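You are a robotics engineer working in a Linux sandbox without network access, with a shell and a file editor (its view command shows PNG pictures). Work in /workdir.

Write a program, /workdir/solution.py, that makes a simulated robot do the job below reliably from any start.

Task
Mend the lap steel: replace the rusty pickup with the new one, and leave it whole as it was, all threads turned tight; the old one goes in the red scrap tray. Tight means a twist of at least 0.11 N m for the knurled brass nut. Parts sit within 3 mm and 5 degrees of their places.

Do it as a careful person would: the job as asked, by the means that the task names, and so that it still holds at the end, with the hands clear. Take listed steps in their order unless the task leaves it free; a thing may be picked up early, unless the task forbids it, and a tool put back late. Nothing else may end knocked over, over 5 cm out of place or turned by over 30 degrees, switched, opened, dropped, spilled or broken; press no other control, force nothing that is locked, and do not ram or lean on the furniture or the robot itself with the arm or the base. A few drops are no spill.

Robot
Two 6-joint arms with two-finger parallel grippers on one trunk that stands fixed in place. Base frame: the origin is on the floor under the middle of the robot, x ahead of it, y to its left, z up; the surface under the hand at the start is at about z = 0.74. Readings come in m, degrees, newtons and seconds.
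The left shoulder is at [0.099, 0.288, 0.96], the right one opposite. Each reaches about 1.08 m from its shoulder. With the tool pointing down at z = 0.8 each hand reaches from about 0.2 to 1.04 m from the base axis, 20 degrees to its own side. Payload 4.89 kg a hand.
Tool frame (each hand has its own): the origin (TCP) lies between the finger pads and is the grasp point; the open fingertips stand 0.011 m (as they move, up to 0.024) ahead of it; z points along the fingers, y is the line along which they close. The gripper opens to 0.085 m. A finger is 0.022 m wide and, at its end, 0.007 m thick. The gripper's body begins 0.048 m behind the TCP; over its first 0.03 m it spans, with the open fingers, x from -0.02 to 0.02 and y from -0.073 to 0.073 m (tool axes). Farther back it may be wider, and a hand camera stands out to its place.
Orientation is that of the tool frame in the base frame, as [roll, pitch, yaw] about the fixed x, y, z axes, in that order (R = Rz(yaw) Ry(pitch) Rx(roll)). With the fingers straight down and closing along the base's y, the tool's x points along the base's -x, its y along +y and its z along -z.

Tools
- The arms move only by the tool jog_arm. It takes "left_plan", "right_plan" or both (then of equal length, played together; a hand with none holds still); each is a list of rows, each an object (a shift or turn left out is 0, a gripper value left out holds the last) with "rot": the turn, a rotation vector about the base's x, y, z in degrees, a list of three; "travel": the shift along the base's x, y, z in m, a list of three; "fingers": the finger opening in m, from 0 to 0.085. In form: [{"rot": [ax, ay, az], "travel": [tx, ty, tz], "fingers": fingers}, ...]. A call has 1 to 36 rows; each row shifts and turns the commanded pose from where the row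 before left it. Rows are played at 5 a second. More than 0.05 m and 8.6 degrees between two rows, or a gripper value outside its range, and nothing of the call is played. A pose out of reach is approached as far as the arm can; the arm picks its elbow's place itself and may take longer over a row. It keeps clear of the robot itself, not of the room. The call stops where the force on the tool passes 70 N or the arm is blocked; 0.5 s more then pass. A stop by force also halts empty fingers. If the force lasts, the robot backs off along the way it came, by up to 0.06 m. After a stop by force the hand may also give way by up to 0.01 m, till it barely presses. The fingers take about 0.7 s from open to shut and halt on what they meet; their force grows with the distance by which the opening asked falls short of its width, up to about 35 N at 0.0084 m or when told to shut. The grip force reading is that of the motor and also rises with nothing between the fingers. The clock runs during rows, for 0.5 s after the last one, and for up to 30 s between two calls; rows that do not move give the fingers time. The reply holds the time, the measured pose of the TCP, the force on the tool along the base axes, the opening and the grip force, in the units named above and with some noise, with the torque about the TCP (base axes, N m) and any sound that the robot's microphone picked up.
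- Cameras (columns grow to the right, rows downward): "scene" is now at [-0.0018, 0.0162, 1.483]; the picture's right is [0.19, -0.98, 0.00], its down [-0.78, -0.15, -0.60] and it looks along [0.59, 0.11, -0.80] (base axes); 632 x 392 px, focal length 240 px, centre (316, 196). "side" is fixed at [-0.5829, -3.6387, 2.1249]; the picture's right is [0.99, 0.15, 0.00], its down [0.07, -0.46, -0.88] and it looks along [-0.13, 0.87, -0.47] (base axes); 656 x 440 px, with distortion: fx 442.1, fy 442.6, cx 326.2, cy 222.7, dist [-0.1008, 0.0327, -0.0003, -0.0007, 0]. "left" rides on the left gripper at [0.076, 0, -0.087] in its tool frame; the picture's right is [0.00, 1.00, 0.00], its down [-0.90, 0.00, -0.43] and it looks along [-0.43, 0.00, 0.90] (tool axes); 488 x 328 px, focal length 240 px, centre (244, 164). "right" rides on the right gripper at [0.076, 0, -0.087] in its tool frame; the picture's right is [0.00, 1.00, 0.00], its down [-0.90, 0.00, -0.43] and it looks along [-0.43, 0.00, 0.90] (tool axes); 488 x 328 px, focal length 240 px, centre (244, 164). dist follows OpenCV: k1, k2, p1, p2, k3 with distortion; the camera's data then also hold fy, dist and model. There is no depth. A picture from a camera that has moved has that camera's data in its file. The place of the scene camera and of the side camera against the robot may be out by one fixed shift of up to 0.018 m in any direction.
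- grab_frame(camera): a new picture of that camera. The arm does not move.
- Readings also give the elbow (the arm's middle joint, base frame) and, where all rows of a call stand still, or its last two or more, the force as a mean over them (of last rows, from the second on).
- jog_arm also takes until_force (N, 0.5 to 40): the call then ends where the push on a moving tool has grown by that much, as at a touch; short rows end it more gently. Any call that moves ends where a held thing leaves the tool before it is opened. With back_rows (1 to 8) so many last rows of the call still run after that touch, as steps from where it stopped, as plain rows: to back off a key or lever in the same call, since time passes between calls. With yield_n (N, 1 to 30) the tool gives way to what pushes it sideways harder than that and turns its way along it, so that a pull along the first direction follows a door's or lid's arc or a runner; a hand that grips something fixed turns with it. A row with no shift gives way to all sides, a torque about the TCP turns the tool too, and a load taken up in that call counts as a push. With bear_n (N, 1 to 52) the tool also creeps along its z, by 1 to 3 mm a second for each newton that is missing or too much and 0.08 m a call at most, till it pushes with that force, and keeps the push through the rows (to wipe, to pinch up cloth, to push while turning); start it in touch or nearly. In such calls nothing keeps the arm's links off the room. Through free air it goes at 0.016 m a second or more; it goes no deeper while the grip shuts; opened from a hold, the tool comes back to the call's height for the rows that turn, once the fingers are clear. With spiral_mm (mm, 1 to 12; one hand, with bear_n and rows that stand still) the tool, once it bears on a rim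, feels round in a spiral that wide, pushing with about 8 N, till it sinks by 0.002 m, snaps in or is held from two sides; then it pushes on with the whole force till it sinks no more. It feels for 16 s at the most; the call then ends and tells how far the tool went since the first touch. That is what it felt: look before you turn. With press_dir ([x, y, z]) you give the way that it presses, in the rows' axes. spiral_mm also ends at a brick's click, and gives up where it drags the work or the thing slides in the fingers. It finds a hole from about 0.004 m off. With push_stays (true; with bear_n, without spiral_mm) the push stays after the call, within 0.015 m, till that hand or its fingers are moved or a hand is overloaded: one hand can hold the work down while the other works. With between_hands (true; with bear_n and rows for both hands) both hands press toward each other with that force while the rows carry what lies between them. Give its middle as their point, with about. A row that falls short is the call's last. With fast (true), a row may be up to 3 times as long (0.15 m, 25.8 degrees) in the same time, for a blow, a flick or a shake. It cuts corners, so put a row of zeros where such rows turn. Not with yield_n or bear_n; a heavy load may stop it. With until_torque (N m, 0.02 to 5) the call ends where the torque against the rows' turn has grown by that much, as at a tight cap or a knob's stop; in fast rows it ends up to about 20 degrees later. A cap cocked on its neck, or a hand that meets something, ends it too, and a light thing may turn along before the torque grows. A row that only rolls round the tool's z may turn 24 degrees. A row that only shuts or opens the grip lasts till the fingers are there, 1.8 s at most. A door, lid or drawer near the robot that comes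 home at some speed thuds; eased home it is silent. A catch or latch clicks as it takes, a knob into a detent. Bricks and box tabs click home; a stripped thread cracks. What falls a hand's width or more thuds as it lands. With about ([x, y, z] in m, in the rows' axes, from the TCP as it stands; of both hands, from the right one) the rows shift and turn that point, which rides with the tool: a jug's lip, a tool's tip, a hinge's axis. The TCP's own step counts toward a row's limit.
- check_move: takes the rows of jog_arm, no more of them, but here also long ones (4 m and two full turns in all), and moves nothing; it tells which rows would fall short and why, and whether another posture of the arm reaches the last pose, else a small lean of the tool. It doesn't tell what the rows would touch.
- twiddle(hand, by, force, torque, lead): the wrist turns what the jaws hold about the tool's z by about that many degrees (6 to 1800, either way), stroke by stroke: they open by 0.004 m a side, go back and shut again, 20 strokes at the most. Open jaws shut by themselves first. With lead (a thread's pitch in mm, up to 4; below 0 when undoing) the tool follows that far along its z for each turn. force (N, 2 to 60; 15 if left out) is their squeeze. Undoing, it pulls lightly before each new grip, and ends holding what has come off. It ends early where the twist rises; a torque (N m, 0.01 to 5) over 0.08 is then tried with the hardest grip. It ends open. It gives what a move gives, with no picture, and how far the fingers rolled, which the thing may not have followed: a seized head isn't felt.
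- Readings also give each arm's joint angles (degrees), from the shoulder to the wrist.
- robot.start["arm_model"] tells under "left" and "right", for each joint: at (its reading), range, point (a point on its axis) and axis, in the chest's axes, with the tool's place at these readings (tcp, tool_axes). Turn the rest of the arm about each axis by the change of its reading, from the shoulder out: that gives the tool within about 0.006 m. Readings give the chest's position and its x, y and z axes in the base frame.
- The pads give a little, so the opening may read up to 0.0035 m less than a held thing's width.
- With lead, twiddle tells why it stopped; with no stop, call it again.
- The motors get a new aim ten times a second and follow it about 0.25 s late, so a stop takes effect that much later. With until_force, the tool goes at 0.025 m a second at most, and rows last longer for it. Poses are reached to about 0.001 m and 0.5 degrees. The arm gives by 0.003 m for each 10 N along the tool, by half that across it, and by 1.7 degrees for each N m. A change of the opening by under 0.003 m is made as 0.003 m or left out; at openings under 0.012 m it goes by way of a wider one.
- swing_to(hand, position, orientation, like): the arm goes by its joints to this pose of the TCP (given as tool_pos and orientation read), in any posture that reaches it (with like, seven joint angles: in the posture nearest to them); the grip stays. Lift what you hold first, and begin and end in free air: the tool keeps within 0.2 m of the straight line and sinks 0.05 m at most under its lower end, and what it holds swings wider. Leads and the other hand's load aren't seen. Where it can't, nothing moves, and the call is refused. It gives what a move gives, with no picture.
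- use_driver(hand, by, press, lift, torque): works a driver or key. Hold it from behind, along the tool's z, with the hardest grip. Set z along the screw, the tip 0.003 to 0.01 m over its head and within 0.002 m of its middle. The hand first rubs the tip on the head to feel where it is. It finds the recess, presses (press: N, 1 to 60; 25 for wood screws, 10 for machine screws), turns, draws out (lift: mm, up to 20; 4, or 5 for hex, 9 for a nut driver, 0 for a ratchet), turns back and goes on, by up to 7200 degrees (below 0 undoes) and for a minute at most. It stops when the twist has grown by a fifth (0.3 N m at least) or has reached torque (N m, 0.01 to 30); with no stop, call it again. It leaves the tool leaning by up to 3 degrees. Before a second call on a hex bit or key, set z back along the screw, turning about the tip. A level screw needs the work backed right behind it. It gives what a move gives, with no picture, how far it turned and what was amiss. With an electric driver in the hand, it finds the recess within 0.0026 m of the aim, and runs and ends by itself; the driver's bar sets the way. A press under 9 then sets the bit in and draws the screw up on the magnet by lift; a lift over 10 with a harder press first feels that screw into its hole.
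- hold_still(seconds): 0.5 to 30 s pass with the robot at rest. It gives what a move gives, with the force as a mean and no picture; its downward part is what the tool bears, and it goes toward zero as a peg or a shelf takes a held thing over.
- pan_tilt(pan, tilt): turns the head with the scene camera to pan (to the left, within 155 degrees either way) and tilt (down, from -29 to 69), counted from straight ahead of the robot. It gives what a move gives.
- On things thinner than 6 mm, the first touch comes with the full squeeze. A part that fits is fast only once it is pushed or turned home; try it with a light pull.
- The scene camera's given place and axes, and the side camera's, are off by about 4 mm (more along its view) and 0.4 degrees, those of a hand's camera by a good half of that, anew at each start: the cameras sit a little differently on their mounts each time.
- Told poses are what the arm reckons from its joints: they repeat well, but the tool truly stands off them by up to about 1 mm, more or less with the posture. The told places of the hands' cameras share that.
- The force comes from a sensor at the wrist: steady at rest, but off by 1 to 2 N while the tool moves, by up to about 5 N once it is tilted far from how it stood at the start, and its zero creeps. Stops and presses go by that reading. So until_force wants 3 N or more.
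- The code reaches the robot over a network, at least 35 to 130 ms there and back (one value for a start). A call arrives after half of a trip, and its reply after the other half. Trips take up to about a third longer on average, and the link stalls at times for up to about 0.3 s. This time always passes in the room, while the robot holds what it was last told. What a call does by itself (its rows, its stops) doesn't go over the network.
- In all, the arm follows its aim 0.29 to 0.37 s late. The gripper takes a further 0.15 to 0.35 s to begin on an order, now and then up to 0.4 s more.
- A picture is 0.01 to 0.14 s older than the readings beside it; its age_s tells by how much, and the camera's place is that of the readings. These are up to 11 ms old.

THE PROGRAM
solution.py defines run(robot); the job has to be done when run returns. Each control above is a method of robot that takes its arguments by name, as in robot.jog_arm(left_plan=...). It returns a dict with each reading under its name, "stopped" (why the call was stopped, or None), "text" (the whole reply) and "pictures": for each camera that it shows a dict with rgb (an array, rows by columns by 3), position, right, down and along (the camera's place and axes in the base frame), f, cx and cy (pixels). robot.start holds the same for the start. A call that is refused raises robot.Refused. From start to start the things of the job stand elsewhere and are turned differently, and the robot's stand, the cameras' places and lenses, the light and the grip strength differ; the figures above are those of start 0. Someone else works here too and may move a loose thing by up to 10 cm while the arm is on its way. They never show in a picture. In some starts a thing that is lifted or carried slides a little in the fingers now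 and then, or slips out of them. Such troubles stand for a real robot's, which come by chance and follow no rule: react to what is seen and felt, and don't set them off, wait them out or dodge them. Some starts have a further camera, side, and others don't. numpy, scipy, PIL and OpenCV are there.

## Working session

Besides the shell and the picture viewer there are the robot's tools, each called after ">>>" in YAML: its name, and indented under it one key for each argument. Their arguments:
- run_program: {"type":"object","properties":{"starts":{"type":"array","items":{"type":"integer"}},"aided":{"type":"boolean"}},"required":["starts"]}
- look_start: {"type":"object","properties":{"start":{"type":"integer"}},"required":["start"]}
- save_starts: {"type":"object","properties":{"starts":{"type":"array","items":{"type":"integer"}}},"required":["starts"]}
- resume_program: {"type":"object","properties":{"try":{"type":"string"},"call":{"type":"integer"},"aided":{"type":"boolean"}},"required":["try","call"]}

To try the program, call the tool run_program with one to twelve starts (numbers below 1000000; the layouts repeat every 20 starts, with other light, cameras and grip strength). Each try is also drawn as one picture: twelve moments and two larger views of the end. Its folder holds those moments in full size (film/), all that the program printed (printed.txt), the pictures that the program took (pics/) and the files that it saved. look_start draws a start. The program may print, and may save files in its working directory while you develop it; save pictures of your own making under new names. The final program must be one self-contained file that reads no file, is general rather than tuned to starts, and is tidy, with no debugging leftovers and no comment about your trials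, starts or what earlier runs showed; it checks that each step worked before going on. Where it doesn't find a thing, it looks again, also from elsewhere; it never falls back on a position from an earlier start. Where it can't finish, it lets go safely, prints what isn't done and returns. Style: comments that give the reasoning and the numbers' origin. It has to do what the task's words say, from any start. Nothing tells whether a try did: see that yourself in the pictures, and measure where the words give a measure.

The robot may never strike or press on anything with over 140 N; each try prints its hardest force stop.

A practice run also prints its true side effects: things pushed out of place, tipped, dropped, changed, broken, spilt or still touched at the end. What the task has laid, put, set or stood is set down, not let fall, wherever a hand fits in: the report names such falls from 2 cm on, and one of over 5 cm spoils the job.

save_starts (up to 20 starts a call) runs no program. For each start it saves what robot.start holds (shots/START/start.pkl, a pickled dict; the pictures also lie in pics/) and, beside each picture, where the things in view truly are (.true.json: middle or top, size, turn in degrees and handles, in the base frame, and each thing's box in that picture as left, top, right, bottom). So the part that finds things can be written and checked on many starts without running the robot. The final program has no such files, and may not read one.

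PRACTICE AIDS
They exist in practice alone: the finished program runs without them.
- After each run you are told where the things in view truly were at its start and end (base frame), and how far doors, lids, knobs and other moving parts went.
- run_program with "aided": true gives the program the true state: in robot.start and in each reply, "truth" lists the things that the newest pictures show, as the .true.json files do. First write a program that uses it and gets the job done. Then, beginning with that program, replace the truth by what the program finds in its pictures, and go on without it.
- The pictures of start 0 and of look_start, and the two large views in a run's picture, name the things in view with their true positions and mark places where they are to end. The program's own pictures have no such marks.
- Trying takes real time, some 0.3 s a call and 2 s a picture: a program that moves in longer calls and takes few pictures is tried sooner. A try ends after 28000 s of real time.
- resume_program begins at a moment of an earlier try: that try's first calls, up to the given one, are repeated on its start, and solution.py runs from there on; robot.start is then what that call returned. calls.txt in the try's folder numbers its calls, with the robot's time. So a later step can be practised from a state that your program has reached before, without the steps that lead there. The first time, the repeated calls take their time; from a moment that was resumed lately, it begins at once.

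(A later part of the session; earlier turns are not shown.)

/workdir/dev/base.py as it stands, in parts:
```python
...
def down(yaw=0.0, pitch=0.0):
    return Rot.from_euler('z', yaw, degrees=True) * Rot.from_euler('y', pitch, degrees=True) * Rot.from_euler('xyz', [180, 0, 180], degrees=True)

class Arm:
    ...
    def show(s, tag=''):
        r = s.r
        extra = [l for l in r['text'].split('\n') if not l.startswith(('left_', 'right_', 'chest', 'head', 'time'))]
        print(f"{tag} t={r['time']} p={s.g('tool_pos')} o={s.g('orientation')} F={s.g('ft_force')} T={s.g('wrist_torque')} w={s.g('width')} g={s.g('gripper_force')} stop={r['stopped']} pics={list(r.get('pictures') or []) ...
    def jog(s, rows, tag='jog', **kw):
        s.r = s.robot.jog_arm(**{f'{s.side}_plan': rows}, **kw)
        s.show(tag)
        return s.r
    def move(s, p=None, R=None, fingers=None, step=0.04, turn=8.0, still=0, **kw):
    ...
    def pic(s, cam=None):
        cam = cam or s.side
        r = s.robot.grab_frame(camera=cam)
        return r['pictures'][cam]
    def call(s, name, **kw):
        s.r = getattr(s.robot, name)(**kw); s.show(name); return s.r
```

>>> run_program:
  starts: [0]
  aided: true

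```text
start 0: the program ran to its end; ended at 20 s after 14 calls; force stops 0; side effects: none; picture: runs/002_start0/film.png
truly, at the start (base frame, m): new pickup middle [0.399, 0.273, 0.751], turned 42.0 degrees; hand rest middle [0.575, 0.05, 0.796], turned -90.0 degrees; knurled brass nut middle [0.517, 0.05, 0.806], turned -90.0 degrees; rusty pickup middle [0.575, 0.05, 0.777], turned -90.0 degrees; scrap top [0.655, 0.275, 0.744], turned -90.0 degrees; red scrap tray middle [0.655, 0.275, 0.754], turned -90.0 degrees; lap steel guitar middle [0.575, -0.161, 0.774], turned -90.0 degrees; leaflet middle [0.805, -0.073, 0.873], turned -82.0 degrees
truly, at the end (base frame, m): new pickup middle [0.399, 0.273, 0.751], turned 42.0 degrees; hand rest middle [0.575, 0.05, 0.796], turned -90.0 degrees; knurled brass nut middle [0.517, 0.05, 0.806], turned -90.0 degrees; rusty pickup middle [0.575, 0.05, 0.777], turned -90.0 degrees; scrap top [0.655, 0.275, 0.744], turned -90.0 degrees; lap steel guitar middle [0.575, -0.161, 0.774], turned -90.0 degrees; red scrap tray middle [0.655, 0.275, 0.754], turned -90.0 degrees; leaflet middle [0.805, -0.073, 0.873], turned -82.0 degrees
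-0.2, 0.0] T=[0.06, 0.02, 0.0] w=0.0853 g=0.1 stop=None pics=[] ["right joints allow a turn about the tool's z of: [140.0, -200.0]"]
move t=13.2 p=[0.6402, 0.0499, 0.8392] o=[179.8, -0.4, -179.6] F=[-0.5, -0.1, -0.1] T=[0.02, -0.09, 0.0] w=0.0853 g=0.1 stop=None pics=[] ["right joints allow a turn about the tool's z of: [140.0, -200.0]"]
move t=16.2 p=[0.5756, 0.0502, 0.8711] o=[179.9, 0.5, -90.2] F=[0.2, -0.2, -0.1] T=[0.05, 0.03, 0.01] w=0.0853 g=0.0 stop=None pics=[] ["right joints allow a turn about the tool's z of: [230.0, -110.0]"]
move t=17.9 p=[0.5744, 0.0502, 0.8502] o=[-179.9, 34.6, -90.1] F=[-0.4, 1.6, 0.2] T=[-0.22, -0.08, -0.04] w=0.0853 g=0.1 stop=None pics=[] ["right joints allow a turn about the tool's z of: [240.0, -110.0]"]
move t=19.0 p=[0.6306, 0.06, 0.8407] o=[179.9, 40.1, -90.0] F=[-1.1, 1.3, 0.7] T=[-0.25, -0.16, -0.13] w=0.0853 g=0.1 stop=None pics=[] ["right joints allow a turn about the tool's z of: [240.0, -100.0]"]
move t=20.3 p=[0.5195, 0.0599, 0.8394] o=[-179.9, 40.2, -90.0] F=[-0.8, 0.8, 0.8] T=[-0.19, -0.12, -0.1] w=0.0853 g=0.2 stop=None pics=[] ["right joints allow a turn about the tool's z of: [230.0, -110.0]"]
time: 20.3
left_tool_pos: [0.5864, 0.4363, 0.9904]
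left_orientation: [180.0, 0.1, 180.0]
left_ft_force: [-0.2, 0.3, 0.1]
left_wrist_torque: [-0.05, -0.04, 0.01]
left_width: 0.0853
left_gripper_force: 0.1
left_joint angles: [-16.5, 6.3, 0.0, 106.2, 112.6, 90.0, -16.5]
left_elbow: [0.107, 0.4269, 1.3822]
right_tool_pos: [0.5195, 0.0599, 0.8394]
right_orientation: [-179.9, 40.2, -90.0]
right_ft_force: [-0.8, 0.8, 0.8]
right_wrist_torque: [-0.19, -0.12, -0.1]
right_width: 0.0853
right_gripper_force: 0.2
right_joint angles: [21.4, 32.6, 0.0, 113.1, 162.9, 53.2, -62.7]
right_elbow: [0.27, -0.3298, 1.3181]
right joints allow a turn about the tool's z of: [230.0, -110.0]
chest position: [-0.0002, -0.0001, 0.9599]
chest axes: [[1.0, 0.0, 0.0], [0.0, 1.0, 0.0], [0.0, 0.0, 1.0]]
head pan, tilt: [10.9, 52.9]
dict_keys(['stopped', 'text', 'time', 'left_tool_pos', 'left_orientation', 'left_ft_force', 'left_wrist_torque', 'left_width', 'left_gripper_force', 'left_joint angles', 'left_elbow', 'right_tool_pos', 'right_orientation', 'right_ft_force', 'right_wrist_torque', 'right_width', 'right_gripper_force', 'right_joint angles', 'right_elbow', "right joints allow a turn about the tool's z of", 'chest position', 'chest axes', 'head pan, tilt', 'truth', 'pictures'])
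dict_keys(['stopped', 'text', 'taken', 'truth', 'pictures']) taken
```

```bash
cd /workdir && ls -R runs | head -50; cat runs/002_start0/calls.txt | cut -c1-200; head -c 5000 runs/002_start0/printed.txt
```

```text
runs:
002_start0

runs/002_start0:
calls.txt
film
film.png
pics
printed.txt
solution.py

runs/002_start0/film:
00_0s.png
01_0s.png
02_6s.png
03_6s.png
04_12s.png
05_12s.png
06_18s.png
07_18s.png
08_20s.png
09_20s.png
10_20s.png
11_20s.png

runs/002_start0/pics:
000_left.json
000_left.png
000_right.json
000_right.png
000_scene.json
000_scene.png
000_side.json
000_side.png
017_scene.json
017_scene.png
1 1.5 s jog_arm
2 3.0 s jog_arm
3 4.7 s jog_arm
4 6.4 s jog_arm
5 7.8 s jog_arm
6 9.7 s jog_arm
7 10.8 s jog_arm
8 11.9 s jog_arm
9 13.2 s jog_arm
10 16.2 s jog_arm
11 17.9 s jog_arm
12 19.0 s jog_arm
13 20.3 s jog_arm
14 20.3 s grab_frame
[{'name': 'new pickup', 'centre': [0.399, 0.273, 0.751], 'size': [0.034, 0.07, 0.022], 'yaw': 42.0, 'tilt': 0, 'foot_top_z': [0.74, 0.762]}, {'name': 'hand rest', 'centre': [0.575, 0.05, 0.796], 'size': [0.022, 0.14, 0.01], 'yaw': -90.0, 'tilt': 0, 'foot_top_z': [0.791, 0.801]}, {'name': 'knurled brass nut', 'centre': [0.517, 0.05, 0.806], 'size': [0.02, 0.019, 0.011], 'yaw': -90.0, 'tilt': 0, 'foot_top_z': [0.8, 0.811]}, {'name': 'rusty pickup', 'centre': [0.575, 0.05, 0.777], 'size': [0.034, 0.07, 0.022], 'yaw': -90.0, 'tilt': 0, 'foot_top_z': [0.766, 0.788]}, {'name': 'scrap', 'top': [0.655, 0.275, 0.744], 'size': [0.144, 0.104], 'yaw': -90.0}, {'name': 'red scrap tray', 'centre': [0.655, 0.275, 0.754], 'size': [0.15, 0.11, 0.028], 'yaw': -90.0, 'tilt': 0, 'foot_top_z': [0.74, 0.768]}, {'name': 'lap steel guitar', 'centre': [0.575, -0.161, 0.774], 'size': [0.662, 0.158, 0.068], 'yaw': -90.0, 'tilt': 0, 'foot_top_z': [0.74, 0.807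]}, {'name': 'leaflet', 'centre': [0.805, -0.073, 0.873], 'size': [0.42, 0.193, 0.265], 'yaw': -82.0, 'tilt': 0, 'foot_top_z': [0.74, 1.005]}]
move t=1.5 p=[0.5997, -0.0799, 1.0806] o=[179.8, 25.0, 179.9] F=[-0.9, -0.4, 1.2] T=[0.08, -0.03, -0.02] w=0.0853 g=0.0 stop=None pics=[] ["right joints allow a turn about the tool's z of: [150.0, -190.0]"]
move t=3.0 p=[0.6599, -0.0203, 1.0797] o=[-179.7, 25.0, -179.9] F=[-1.2, -0.8, 1.1] T=[0.09, -0.08, 0.0] w=0.0853 g=0.1 stop=None pics=[] ["right joints allow a turn about the tool's z of: [150.0, -200.0]"]
move t=4.7 p=[0.6797, -0.1504, 1.08] o=[179.9, 24.9, 179.9] F=[-0.6, -0.3, 1.6] T=[0.06, 0.03, -0.03] w=0.0853 g=0.1 stop=None pics=[] ["right joints allow a turn about the tool's z of: [160.0, -180.0]"]
move t=6.4 p=[0.6402, -0.0188, 0.9692] o=[-179.9, 25.0, 179.9] F=[-0.5, -0.8, 1.1] T=[0.14, 0.01, 0.02] w=0.0853 g=0.1 stop=None pics=[] ["right joints allow a turn about the tool's z of: [150.0, -200.0]"]
move t=7.8 p=[0.6503, -0.1504, 0.9702] o=[179.8, 25.1, -179.6] F=[-0.4, -0.6, 1.3] T=[0.08, 0.03, 0.01] w=0.0853 g=0.0 stop=None pics=[] ["right joints allow a turn about the tool's z of: [160.0, -180.0]"]
move t=9.7 p=[0.5749, 0.0503, 0.9003] o=[-179.5, -0.1, 179.9] F=[-0.2, 0.1, 0.4] T=[0.02, -0.05, -0.01] w=0.0853 g=0.0 stop=None pics=[] ["right joints allow a turn about the tool's z of: [140.0, -200.0]"]
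move t=10.8 p=[0.5746, 0.0501, 0.85] o=[179.7, 0.2, 179.9] F=[-0.2, 0.5, 0.4] T=[-0.08, -0.03, 0.0] w=0.0853 g=0.1 stop=None pics=[] ["right joints allow a turn about the tool's z of: [140.0, -200.0]"]
move t=11.9 p=[0.5303, 0.0496, 0.8399] o=[-179.8, 0.0, 179.9] F=[0.1, -0.2, 0.0] T=[0.06, 0.02, 0.0] w=0.0853 g=0.1 stop=None pics=[] ["right joints allow a turn about the tool's z of: [140.0, -200.0]"]
move t=13.2 p=[0.6402, 0.0499, 0.8392] o=[179.8, -0.4, -179.6] F=[-0.5, -0.1, -0.1] T=[0.02, -0.09, 0.0] w=0.0853 g=0.1 stop=None pics=[] ["right joints allow a turn about the tool's z of: [140.0, -200.0]"]
move t=16.2 p=[0.5756, 0.0502, 0.8711] o=[179.9, 0.5, -90.2] F=[0.2, -0.2, -0.1] T=[0.05, 0.03, 0.01] w=0.0853 g=0.0 stop=None pics=[] ["right joints allow a turn about the tool's z of: [230.0, -110.0]"]
move t=17.9 p=[0.5744, 0.0502, 0.8502] o=[-179.9, 34.6, -90.1] F=[-0.4, 1.6, 0.2] T=[-0.22, -0.08, -0.04] w=0.0853 g=0.1 stop=None pics=[] ["right joints allow a turn about the tool's z of: [240.0, -110.0]"]
move t=19.0 p=[0.6306, 0.06, 0.8407] o=[179.9, 40.1, -90.0] F=[-1.1, 1.3, 0.7] T=[-0.25, -0.16, -0.13] w=0.0853 g=0.1 stop=None pics=[] ["right joints allow a turn about the tool's z of: [240.0, -100.0]"]
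move t=20.3 p=[0.5195, 0.0599, 0.8394] o=[-179.9, 40.2, -90.0] F=[-0.8, 0.8, 0.8] T=[-0.19, -0.12, -0.1] w=0.0853 g=0.2 stop=None pics=[] ["right joints allow a turn about the tool's z of: [230.0, -110.0]"]
time: 20.3
left_tool_pos: [0.5864, 0.4363, 0.9904]
left_orientation: [180.0, 0.1, 180.0]
left_ft_force: [-0.2, 0.3, 0.1]
left_wrist_torque: [-0.05, -0.04, 0.01]
left_width: 0.0853
left_gripper_force: 0.1
left_joint angles: [-16.5, 6.3, 0.0, 106.2, 112.6, 90.0, -16.5]
left_elbow: [0.107, 0.4269, 1.3822]
right_tool_pos: [0.5195, 0.0599, 0.8394]
right_orientation: [-179.9, 40.2, -90.0]
right_ft_force: [-0.8, 0.8, 0.8]
right_wrist_torque: [-0.19, -0.12, -0.1]
right_width: 0.0853
right_gripper_force: 0.2
right_joint angles: [21.4, 32.6, 0.0, 113.1, 162.9, 53.2, -62.7]
right_elbow: [0.27, -0.3298, 1.3181]
right joints allow a turn about the tool's z of: [230.0, -110.0]
chest position: [-0.0002, -0.0001, 0.9599]
chest axes: [[1.0, 0.0, 0.0], [0.0, 1.0, 0.0], [0.0, 0.0, 1.0]]
head pan, tilt: [10.9, 52.9]
dict_keys(['stopped', 'text', 'time', 'left_tool_pos', 'left_orientation', 'left_ft_force', 'left_wrist_torque', 'left_width', 'left_gripper_force', 'left_joint angles', 'left_elbow', 'right_tool_pos', 'right_orientation', 'right_ft_force', 'right_wrist_torque', 'right_width', 'right_gripper_force', 'right_joint angles', 'right_elbow', "right joints allow a turn about the tool's z of", 'chest position', 'chest axes', 'head pan, 
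```

```bash
cd /workdir && sed -i "s/if not l.startswith(('left_', 'right_', 'chest', 'head', 'time'))/if not l.startswith(('left_', 'right_', 'chest', 'head', 'time', 'left joints', 'right joints'))/; s/ pics={list(r.get('pictures') or \[\])}//" dev/base.py && cat dev/base.py - > solution.py <<'EOF'
def run(robot):
    R = Arm(robot, 'right'); L = Arm(robot, 'left')
    for p, o in [([0.62, -0.08, 1.06], down(0, -35)), ([0.70, 0.0, 1.06], down(0, -35)), ([0.71, -0.13, 1.06], down(0, -35)),
                 ([0.67, 0.0, 0.94], down(0, -35)), ([0.68, -0.15, 0.94], down(0, -35)),
                 ([0.575, 0.05, 0.90], down()), ([0.575, 0.05, 0.85], down()), ([0.53, 0.05, 0.84], down()), ([0.64, 0.05, 0.84], down()),
                 ([0.575, 0.05, 0.87], down(90)), ([0.575, 0.05, 0.85], down(90, -35)), ([0.63, 0.06, 0.83], down(90, -40)), ([0.52, 0.06, 0.83], down(90, -40))]:
        R.move(p, o); R.pic()
    R.move([0.5,0.05,0.9], down())
    for i in range(4): R.jog([{}])
    for i in range(4): R.jog([{'travel':[0.001,0,0]}])
    for i in range(4): R.jog([{'travel':[0.0,0.0003,0]}])
    for i in range(3): R.call('hold_still', seconds=0.5)
    for i in range(4): R.jog([{'travel':[0.0,0.0,-0.01]}])
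    for i in range(2): R.call('hold_still', seconds=0.5)
EOF
```

```text
(no output)
```

>>> run_program:
  starts: [0]
  aided: true

```text
start 0: the program ran to its end; ended at 44 s after 48 calls; force stops 0; side effects: none; picture: runs/003_start0/film.png
truly, at the start (base frame, m): new pickup middle [0.399, 0.273, 0.751], turned 42.0 degrees; hand rest middle [0.575, 0.05, 0.796], turned -90.0 degrees; knurled brass nut middle [0.517, 0.05, 0.806], turned -90.0 degrees; rusty pickup middle [0.575, 0.05, 0.777], turned -90.0 degrees; scrap top [0.655, 0.275, 0.744], turned -90.0 degrees; red scrap tray middle [0.655, 0.275, 0.754], turned -90.0 degrees; lap steel guitar middle [0.575, -0.161, 0.774], turned -90.0 degrees; leaflet middle [0.805, -0.073, 0.873], turned -82.0 degrees
truly, at the end (base frame, m): new pickup middle [0.399, 0.273, 0.751], turned 42.0 degrees; hand rest middle [0.575, 0.05, 0.796], turned -90.0 degrees; knurled brass nut middle [0.517, 0.05, 0.806], turned -90.0 degrees; rusty pickup middle [0.575, 0.05, 0.777], turned -90.0 degrees; scrap top [0.655, 0.275, 0.744], turned -90.0 degrees; lap steel guitar middle [0.575, -0.161, 0.774], turned -90.0 degrees; red scrap tray middle [0.655, 0.275, 0.754], turned -90.0 degrees; leaflet middle [0.805, -0.073, 0.873], turned -82.0 degrees
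27.0 p=[0.5007, 0.0497, 0.9001] o=[179.7, 0.0, 179.9] F=[-0.1, -0.2, -0.2] T=[0.04, -0.02, -0.01] w=0.0853 g=0.1 stop=None []
jog t=27.9 p=[0.5007, 0.0497, 0.9001] o=[179.7, 0.0, 179.9] F=[-0.1, 0.0, 0.0] T=[0.0, -0.02, -0.01] w=0.0853 g=0.2 stop=None []
jog t=28.8 p=[0.5017, 0.05, 0.8995] o=[179.7, 0.0, 179.9] F=[-0.6, -0.1, 0.1] T=[0.03, -0.09, 0.0] w=0.0853 g=0.0 stop=None []
jog t=29.7 p=[0.5026, 0.0501, 0.8997] o=[179.7, 0.0, 179.9] F=[-0.5, 0.0, -0.2] T=[0.01, -0.08, -0.01] w=0.0853 g=0.0 stop=None []
jog t=30.6 p=[0.5038, 0.0493, 0.8996] o=[179.7, 0.0, 179.9] F=[-0.8, -0.4, 0.2] T=[0.05, -0.13, -0.01] w=0.0853 g=0.1 stop=None []
jog t=31.4 p=[0.505, 0.0496, 0.8997] o=[179.7, 0.0, 179.9] F=[-0.7, -0.4, 0.3] T=[0.04, -0.11, 0.0] w=0.0853 g=0.0 stop=None []
jog t=32.3 p=[0.5049, 0.0496, 0.8997] o=[179.7, 0.0, 179.9] F=[-0.7, -0.2, 0.1] T=[0.03, -0.09, -0.01] w=0.0853 g=0.1 stop=None []
jog t=33.2 p=[0.5046, 0.0504, 0.8997] o=[179.7, 0.0, 179.9] F=[-0.8, -0.1, 0.1] T=[0.01, -0.13, -0.01] w=0.0853 g=0.1 stop=None []
jog t=34.1 p=[0.5046, 0.0504, 0.8997] o=[179.7, 0.0, 179.9] F=[-0.8, -0.1, -0.1] T=[0.02, -0.11, -0.01] w=0.0853 g=0.1 stop=None []
jog t=35.0 p=[0.5046, 0.0504, 0.8997] o=[179.7, 0.0, 179.9] F=[-0.7, -0.1, -0.2] T=[0.01, -0.11, -0.01] w=0.0853 g=0.1 stop=None []
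hold_still t=36.1 p=[0.5046, 0.0504, 0.8997] o=[179.7, 0.0, 179.9] F=[-0.6, -0.1, 0.1] T=[0.01, -0.09, -0.01] w=0.0853 g=0.1 stop=None []
hold_still t=37.1 p=[0.5046, 0.0504, 0.8997] o=[179.7, 0.0, 179.9] F=[-0.7, 0.1, -0.1] T=[-0.01, -0.12, -0.02] w=0.0853 g=0.1 stop=None []
hold_still t=38.1 p=[0.5046, 0.0504, 0.8997] o=[179.7, 0.0, 179.9] F=[-0.6, 0.0, -0.1] T=[0.0, -0.1, -0.01] w=0.0853 g=0.0 stop=None []
jog t=39.0 p=[0.505, 0.0509, 0.89] o=[179.7, 0.0, 179.9] F=[-0.5, 0.1, 0.2] T=[-0.01, -0.07, 0.0] w=0.0853 g=0.0 stop=None []
jog t=39.9 p=[0.5046, 0.0505, 0.8797] o=[179.7, 0.0, 179.9] F=[-0.1, -0.1, 0.1] T=[0.03, -0.04, 0.01] w=0.0853 g=0.1 stop=None []
jog t=40.8 p=[0.5047, 0.0508, 0.8694] o=[179.7, 0.0, 179.9] F=[-0.4, -0.3, 0.6] T=[0.06, -0.08, 0.02] w=0.0853 g=0.0 stop=None []
jog t=41.6 p=[0.5047, 0.0509, 0.8602] o=[179.7, 0.0, 179.9] F=[-0.6, -0.3, 0.3] T=[0.05, -0.1, 0.01] w=0.0853 g=0.1 stop=None []
hold_still t=42.7 p=[0.5046, 0.0508, 0.8604] o=[179.7, 0.0, 179.9] F=[-0.5, -0.1, 0.4] T=[0.03, -0.08, 0.01] w=0.0853 g=0.0 stop=None []
hold_still t=43.7 p=[0.5046, 0.0508, 0.8603] o=[179.7, 0.0, 179.9] F=[-0.5, -0.2, 0.3] T=[0.04, -0.08, 0.02] w=0.0853 g=0.0 stop=None []
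```

```bash
cd /workdir && cat > dev/mont.py <<'EOF'
import sys, cv2, numpy as np, os
# mont.py out cols scale rot files...
out, cols, sc, rot = sys.argv[1], int(sys.argv[2]), float(sys.argv[3]), int(sys.argv[4])
ims=[]
for f in sys.argv[5:]:
    im=cv2.imread(f)
    if rot: im=im[::-1,::-1].copy()
    im=cv2.resize(im,None,fx=sc,fy=sc,interpolation=cv2.INTER_CUBIC if sc>=1 else cv2.INTER_AREA)
    cv2.putText(im,os.path.basename(f)[:-4],(4,14),0,0.5,(0,255,255),1)
    ims.append(im)
H=max(i.shape[0] for i in ims); W=max(i.shape[1] for i in ims)
ims=[np.pad(i,((0,H-i.shape[0]),(0,W-i.shape[1]),(0,0))) for i in ims]
while len(ims)%cols: ims.append(ims[0]*0)
cv2.imwrite(out,np.vstack([np.hstack(ims[k:k+cols]) for k in range(0,len(ims),cols)]))
EOF
F=($(ls runs/003_start0/pics/*_right.png)); echo ${F[@]}; python3 dev/mont.py view/a.png 2 2 1 ${F[@]:2:4};  python3 dev/mont.py view/b.png 2 2 0 ${F[@]:6:4}; python3 dev/mont.py view/c.png 2 2 1 ${F[@]:10:4}
```

```text
runs/003_start0/pics/000_right.png runs/003_start0/pics/002_right.png runs/003_start0/pics/004_right.png runs/003_start0/pics/006_right.png runs/003_start0/pics/009_right.png runs/003_start0/pics/011_right.png runs/003_start0/pics/013_right.png runs/003_start0/pics/015_right.png runs/003_start0/pics/018_right.png runs/003_start0/pics/020_right.png runs/003_start0/pics/022_right.png runs/003_start0/pics/025_right.png runs/003_start0/pics/027_right.png runs/003_start0/pics/029_right.png
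```

View /workdir/view/a.png

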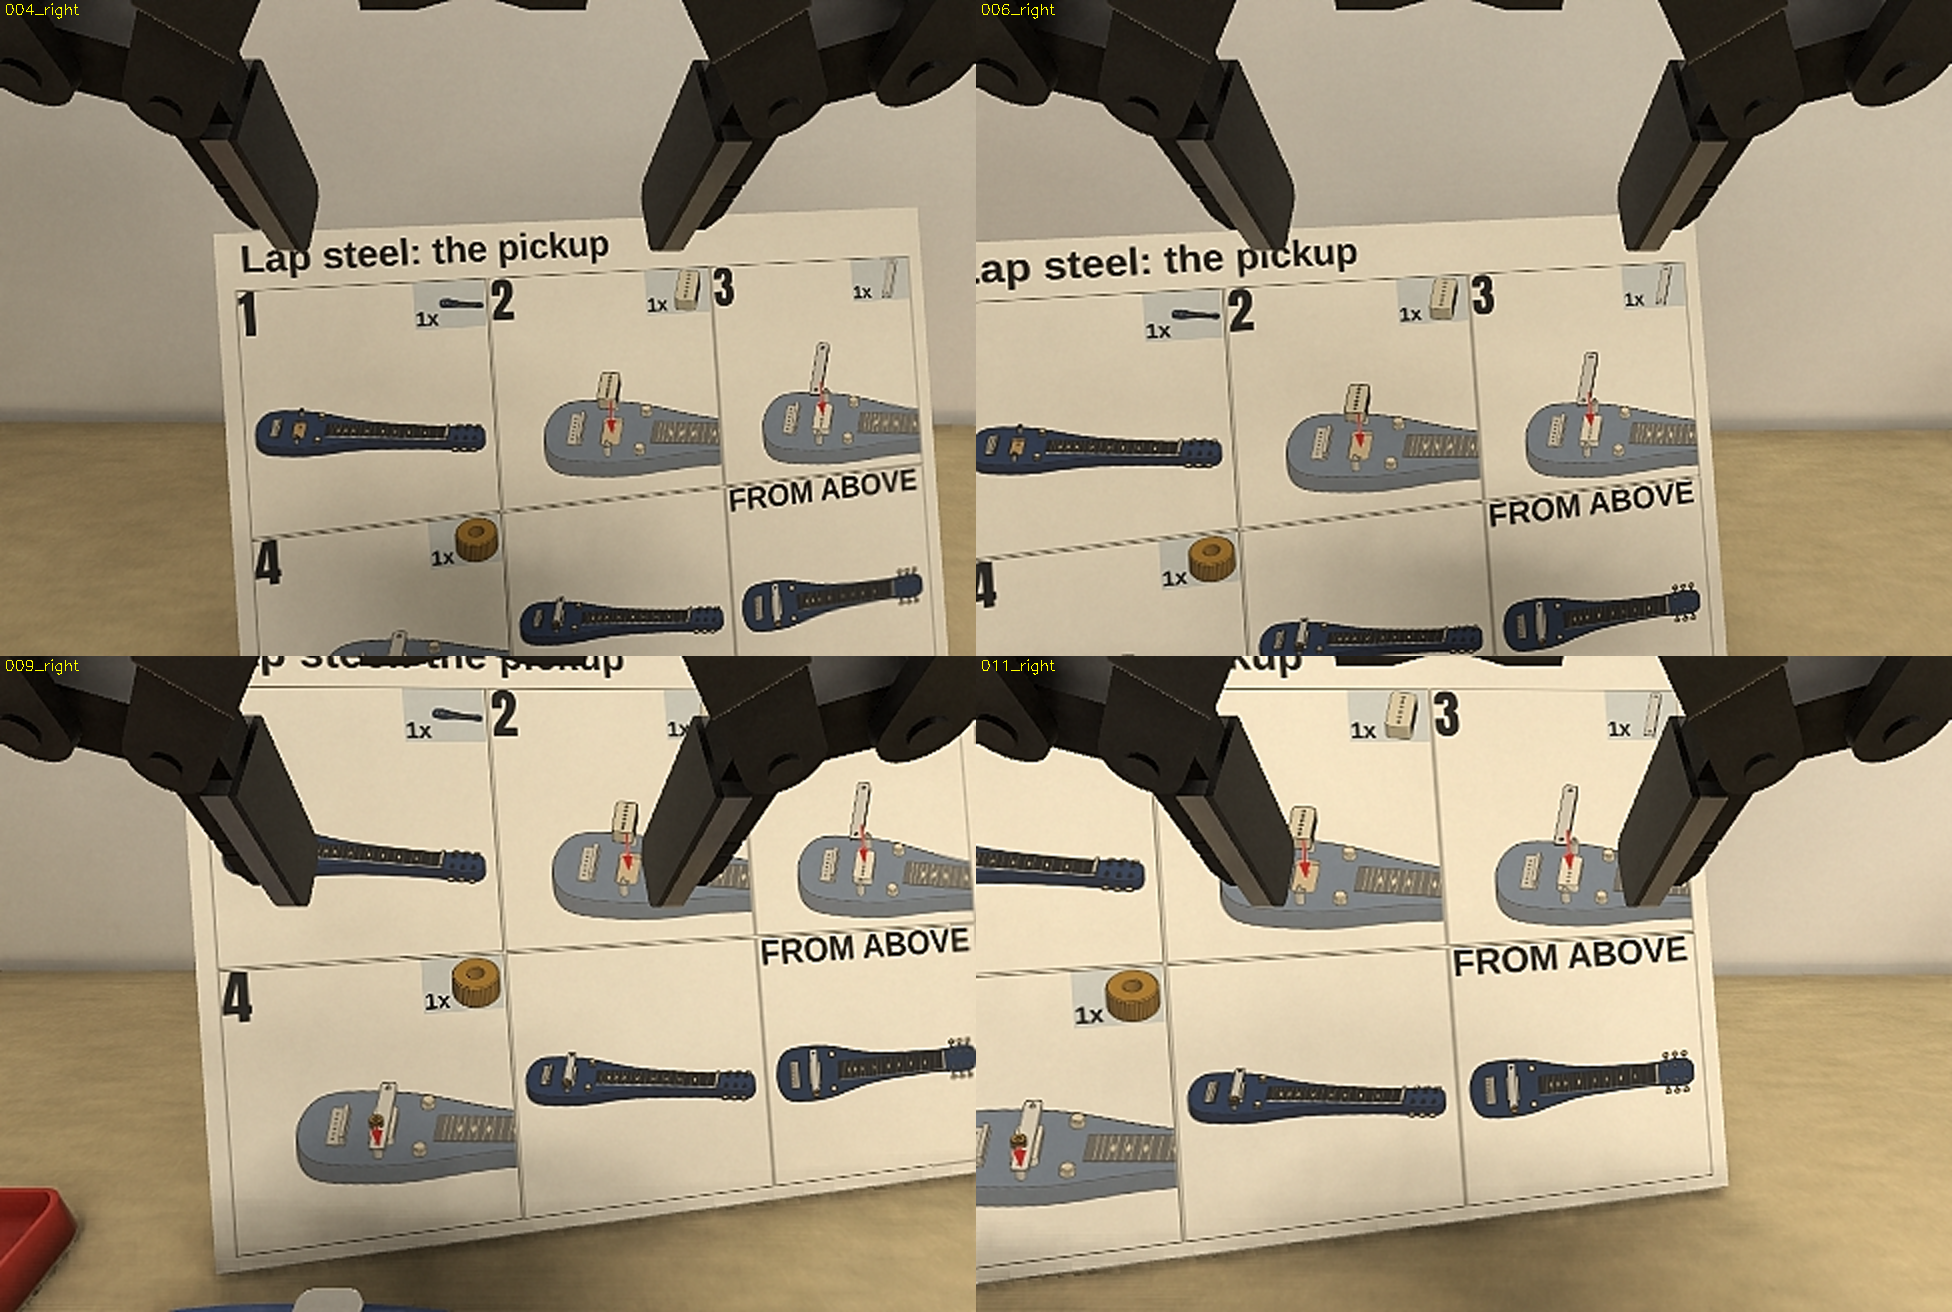

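View /workdir/view/b.png

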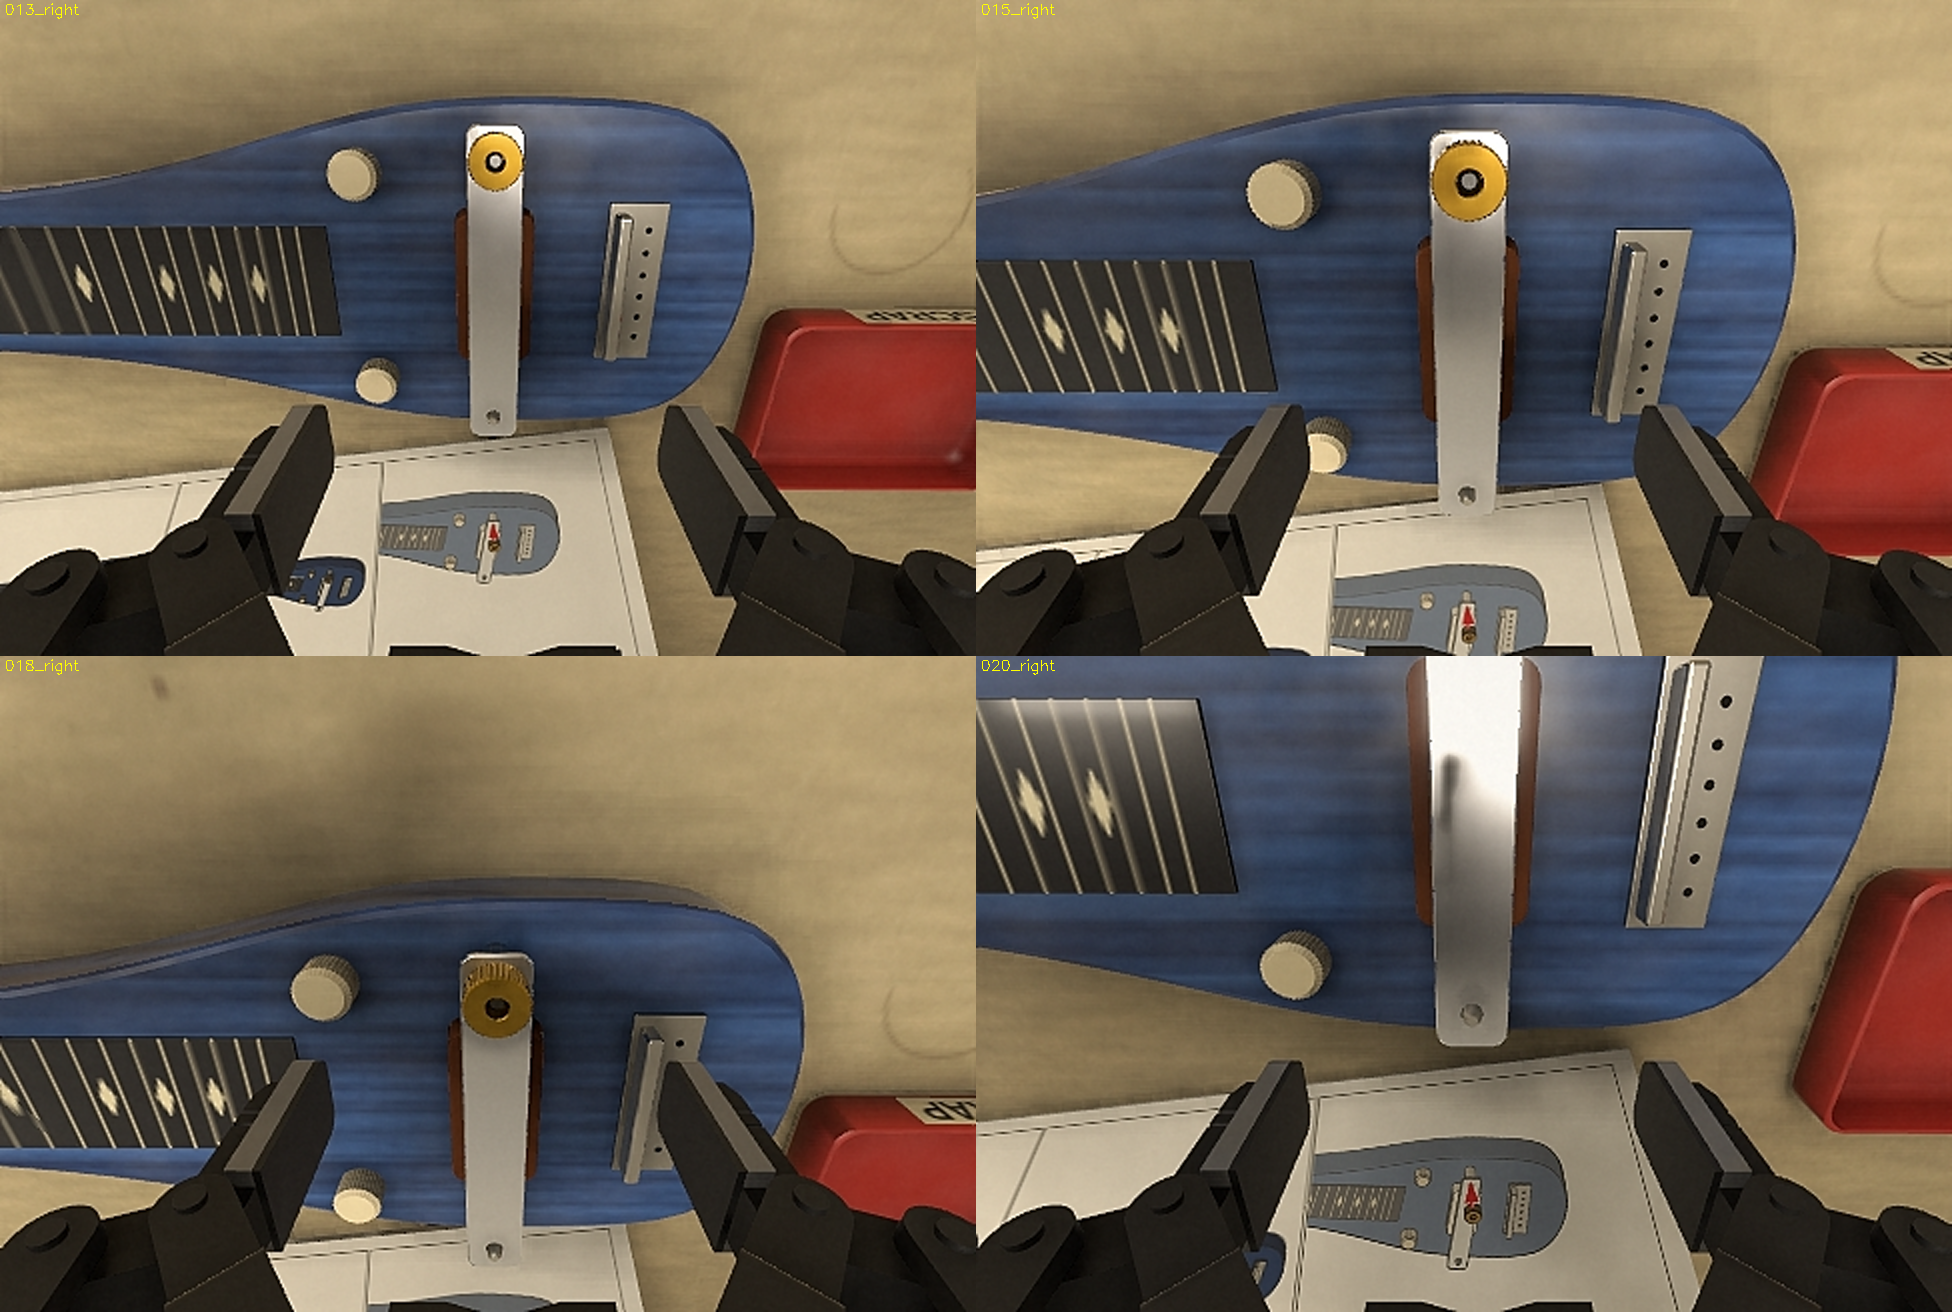

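View /workdir/view/c.png

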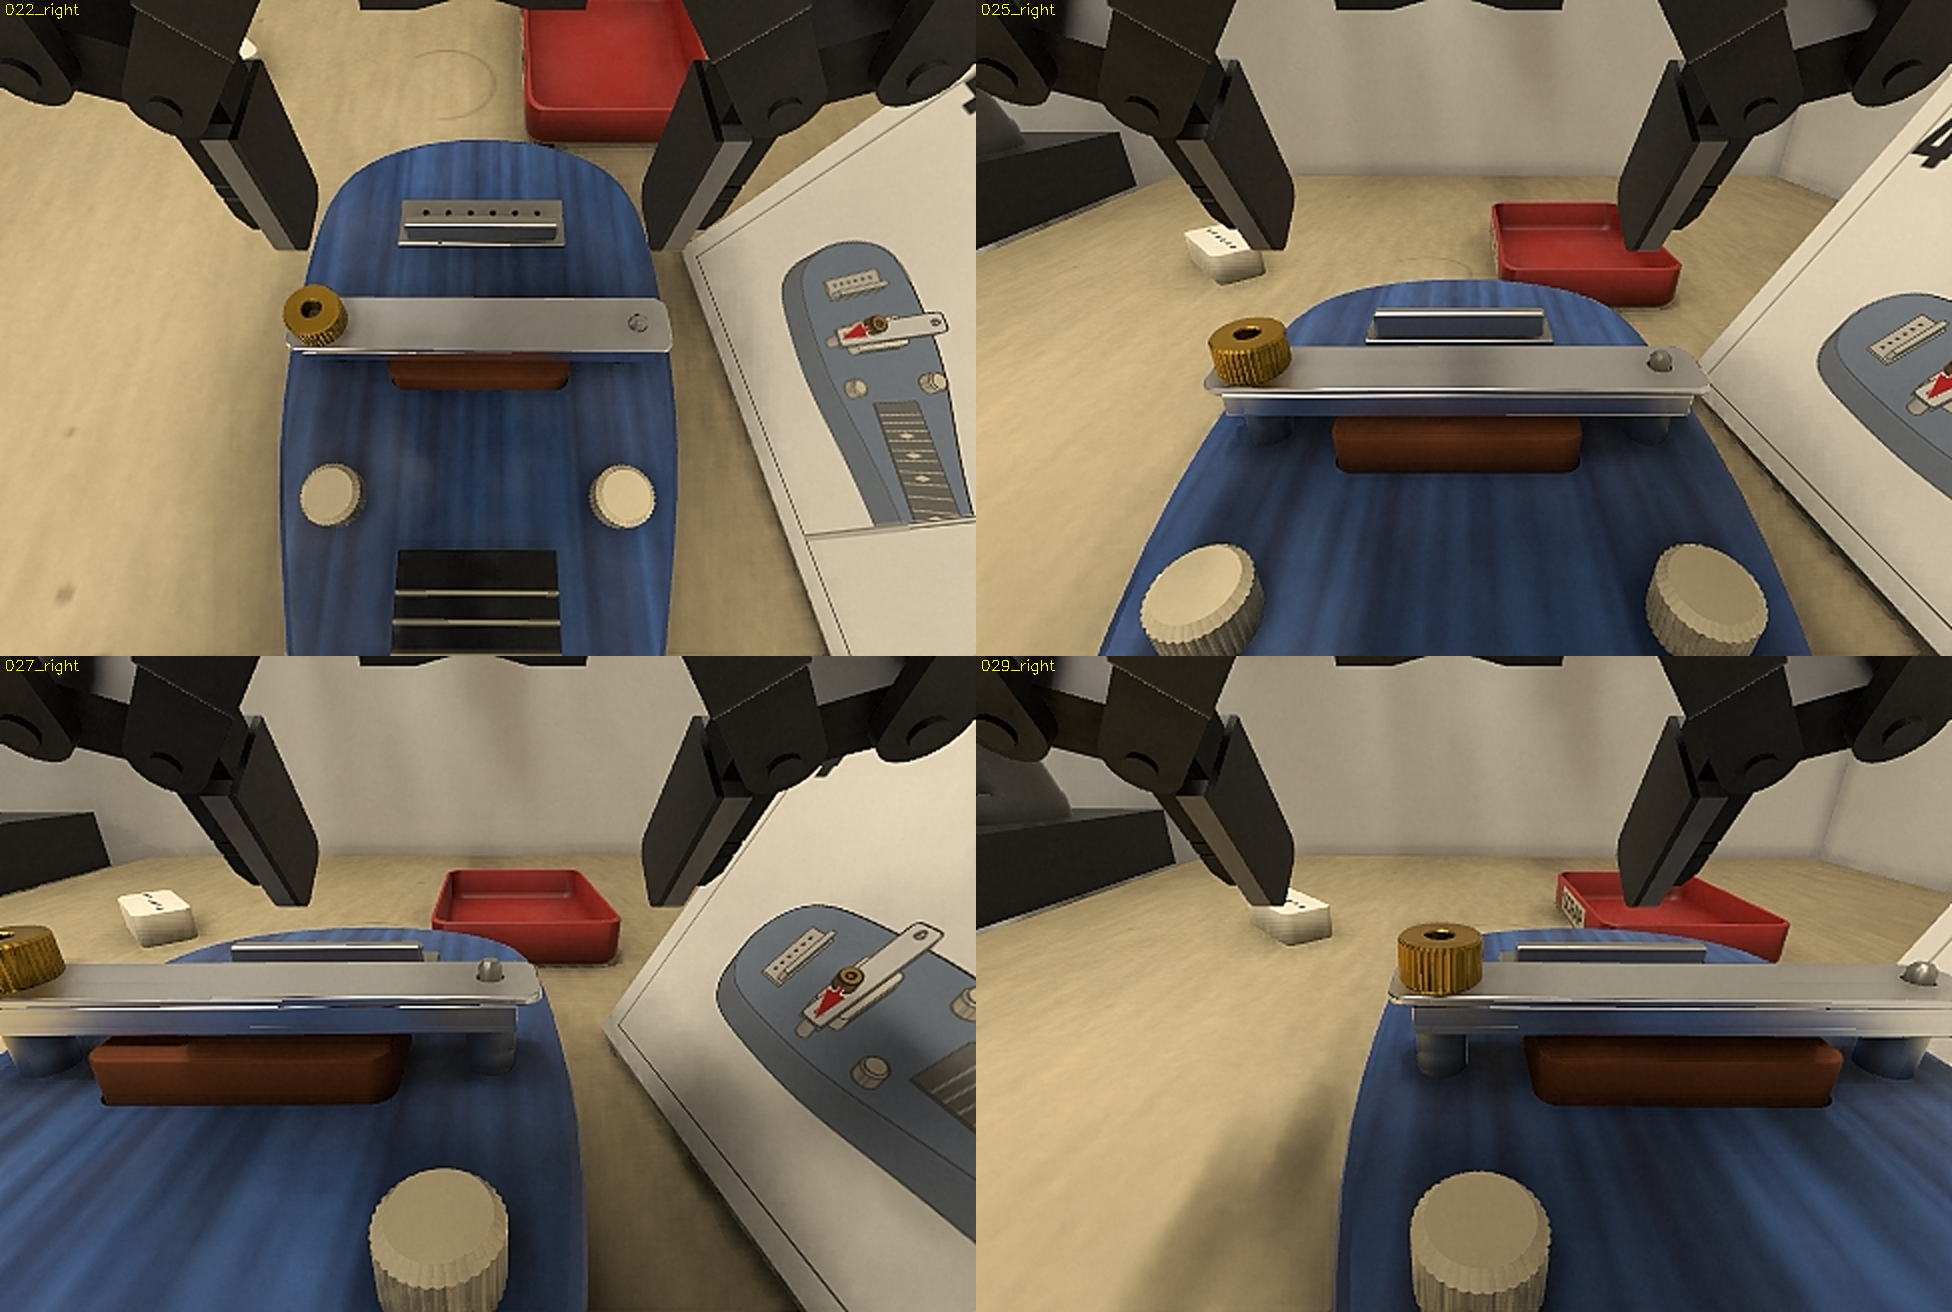

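```bash
cd /workdir && cat dev/base.py - > solution.py <<'EOF'
def truth(robot, cam='left'):
    r = robot.grab_frame(camera=cam)
    for t in r['truth']:
        if t['name'] not in ('leaflet', 'scrap'): print('     ', t['name'], t.get('centre'), t.get('yaw'), t.get('tilt'), t.get('foot_top_z'))
def run(robot):
    R = Arm(robot, 'right'); L = Arm(robot, 'left')
    R.move([0.45, -0.40, 1.06])
    L.move([0.40, 0.12, 0.80], down())
    for w in (0.085, 0.06, 0.045, 0.034, 0.028, 0.02, 0.0):
        L.move([0.40, 0.12, 0.772], down(), fingers=w, still=5)
        L.jog([{'travel': [0, 0, -0.001]}] * 30, 'touch', until_force=4)
        L.call('hold_still', seconds=0.5)
        L.move([0.40, 0.12, 0.772])
    L.move([0.40, 0.12, 0.87], fingers=0.04)
    L.move([0.517, 0.05, 0.87], down())
    L.move([0.517, 0.05, 0.827], down())
    truth(robot)
    for i in range(2):
        L.call('twiddle', hand='left', by=-360, force=30, torque=0.5, lead=-1.0)
        truth(robot)
EOF
```

```text
(no output)
```

>>> run_program:
  starts: [0]
  aided: true

```text
start 0: the program ran to its end; ended at 135 s after 38 calls; force stops 0; side effects: none; picture: runs/004_start0/film.png
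truly, at the start (base frame, m): new pickup middle [0.399, 0.273, 0.751], turned 42.0 degrees; hand rest middle [0.575, 0.05, 0.796], turned -90.0 degrees; knurled brass nut middle [0.517, 0.05, 0.806], turned -90.0 degrees; rusty pickup middle [0.575, 0.05, 0.777], turned -90.0 degrees; scrap top [0.655, 0.275, 0.744], turned -90.0 degrees; red scrap tray middle [0.655, 0.275, 0.754], turned -90.0 degrees; lap steel guitar middle [0.575, -0.161, 0.774], turned -90.0 degrees; leaflet middle [0.805, -0.073, 0.873], turned -82.0 degrees
truly, at the end (base frame, m): new pickup middle [0.399, 0.273, 0.751], turned 42.0 degrees; hand rest middle [0.575, 0.05, 0.796], turned -90.0 degrees; knurled brass nut middle [0.517, 0.05, 0.808], turned -91.0 degrees; rusty pickup middle [0.575, 0.05, 0.777], turned -90.0 degrees; scrap top [0.655, 0.275, 0.744], turned -90.0 degrees; lap steel guitar middle [0.575, -0.161, 0.774], turned -90.0 degrees; red scrap tray middle [0.655, 0.275, 0.754], turned -90.0 degrees; leaflet middle [0.805, -0.073, 0.873], turned -82.0 degrees; yellow plug middle [0.461, -0.701, 0.746], turned -90.0 degrees
 ["stopped in row 10 (left hand): the force on the tool changed by as much as was asked; the commanded pose now lies on the row's line, as far along as the tool got"]
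hold_still t=54.4 p=[0.4008, 0.1204, 0.7642] o=[180.0, 0.1, 180.0] F=[-0.1, 0.4, 0.5] T=[-0.06, -0.01, 0.01] w=0.0 g=25.8 stop=None []
move t=55.3 p=[0.3991, 0.1201, 0.772] o=[179.7, -0.4, -180.0] F=[0.1, 0.0, -0.2] T=[0.01, 0.03, -0.01] w=0.0 g=25.2 stop=None []
move t=56.6 p=[0.4003, 0.1193, 0.87] o=[179.8, -0.3, 180.0] F=[0.0, 0.1, -0.3] T=[-0.03, 0.01, 0.01] w=0.04 g=0.2 stop=None []
move t=58.1 p=[0.5171, 0.0497, 0.8702] o=[179.8, -0.1, 180.0] F=[-0.1, -0.1, 0.1] T=[-0.01, -0.04, 0.0] w=0.04 g=0.0 stop=None []
move t=59.1 p=[0.5172, 0.0504, 0.8267] o=[179.9, 0.0, 180.0] F=[-0.1, -0.5, 0.0] T=[0.06, -0.01, 0.0] w=0.04 g=0.1 stop=None []
      new pickup [0.399, 0.273, 0.751] 42.0 0 [0.74, 0.762]
      hand rest [0.575, 0.05, 0.796] -90.0 0 [0.791, 0.801]
      knurled brass nut [0.517, 0.05, 0.806] -90.0 0 [0.8, 0.811]
      rusty pickup [0.575, 0.05, 0.777] -90.0 0 [0.766, 0.788]
      lap steel guitar [0.575, -0.161, 0.774] -90.0 0 [0.74, 0.807]
      red scrap tray [0.655, 0.275, 0.754] -90.0 0 [0.74, 0.768]
      yellow plug [0.461, -0.701, 0.746] -90.0 90 [0.74, 0.753]
twiddle t=97.0 p=[0.518, 0.0499, 0.8282] o=[-179.8, 0.0, 179.8] F=[-0.1, -0.1, 0.0] T=[0.0, -0.02, -0.01] w=0.0307 g=0.1 stop=None ['fingers rolled: -360.0', 'strokes: 4']
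      new pickup [0.399, 0.273, 0.751] 42.0 0 [0.74, 0.762]
      hand rest [0.575, 0.05, 0.796] -90.0 0 [0.791, 0.8]
      knurled brass nut [0.517, 0.05, 0.807] -90.0 0 [0.801, 0.812]
      rusty pickup [0.575, 0.05, 0.777] -90.0 0 [0.766, 0.788]
      lap steel guitar [0.575, -0.161, 0.774] -90.0 0 [0.74, 0.807]
      red scrap tray [0.655, 0.275, 0.754] -90.0 0 [0.74, 0.768]
      yellow plug [0.461, -0.701, 0.746] -90.0 90 [0.74, 0.753]
twiddle t=134.8 p=[0.5168, 0.05, 0.8296] o=[-179.5, 0.1, 179.4] F=[-0.2, 0.2, -0.4] T=[-0.03, -0.02, -0.01] w=0.0307 g=0.1 stop=None ['fingers rolled: -360.0', 'strokes: 4']
      new pickup [0.399, 0.273, 0.751] 42.0 0 [0.74, 0.762]
      hand rest [0.575, 0.05, 0.796] -90.0 0 [0.791, 0.8]
      knurled brass nut [0.517, 0.05, 0.808] -91.0 0 [0.802, 0.813]
      rusty pickup [0.575, 0.05, 0.777] -90.0 0 [0.766, 0.788]
      lap steel guitar [0.575, -0.161, 0.774] -90.0 0 [0.74, 0.807]
      red scrap tray [0.655, 0.275, 0.754] -90.0 0 [0.74, 0.768]
      yellow plug [0.461, -0.701, 0.746] -90.0 90 [0.74, 0.753]
```

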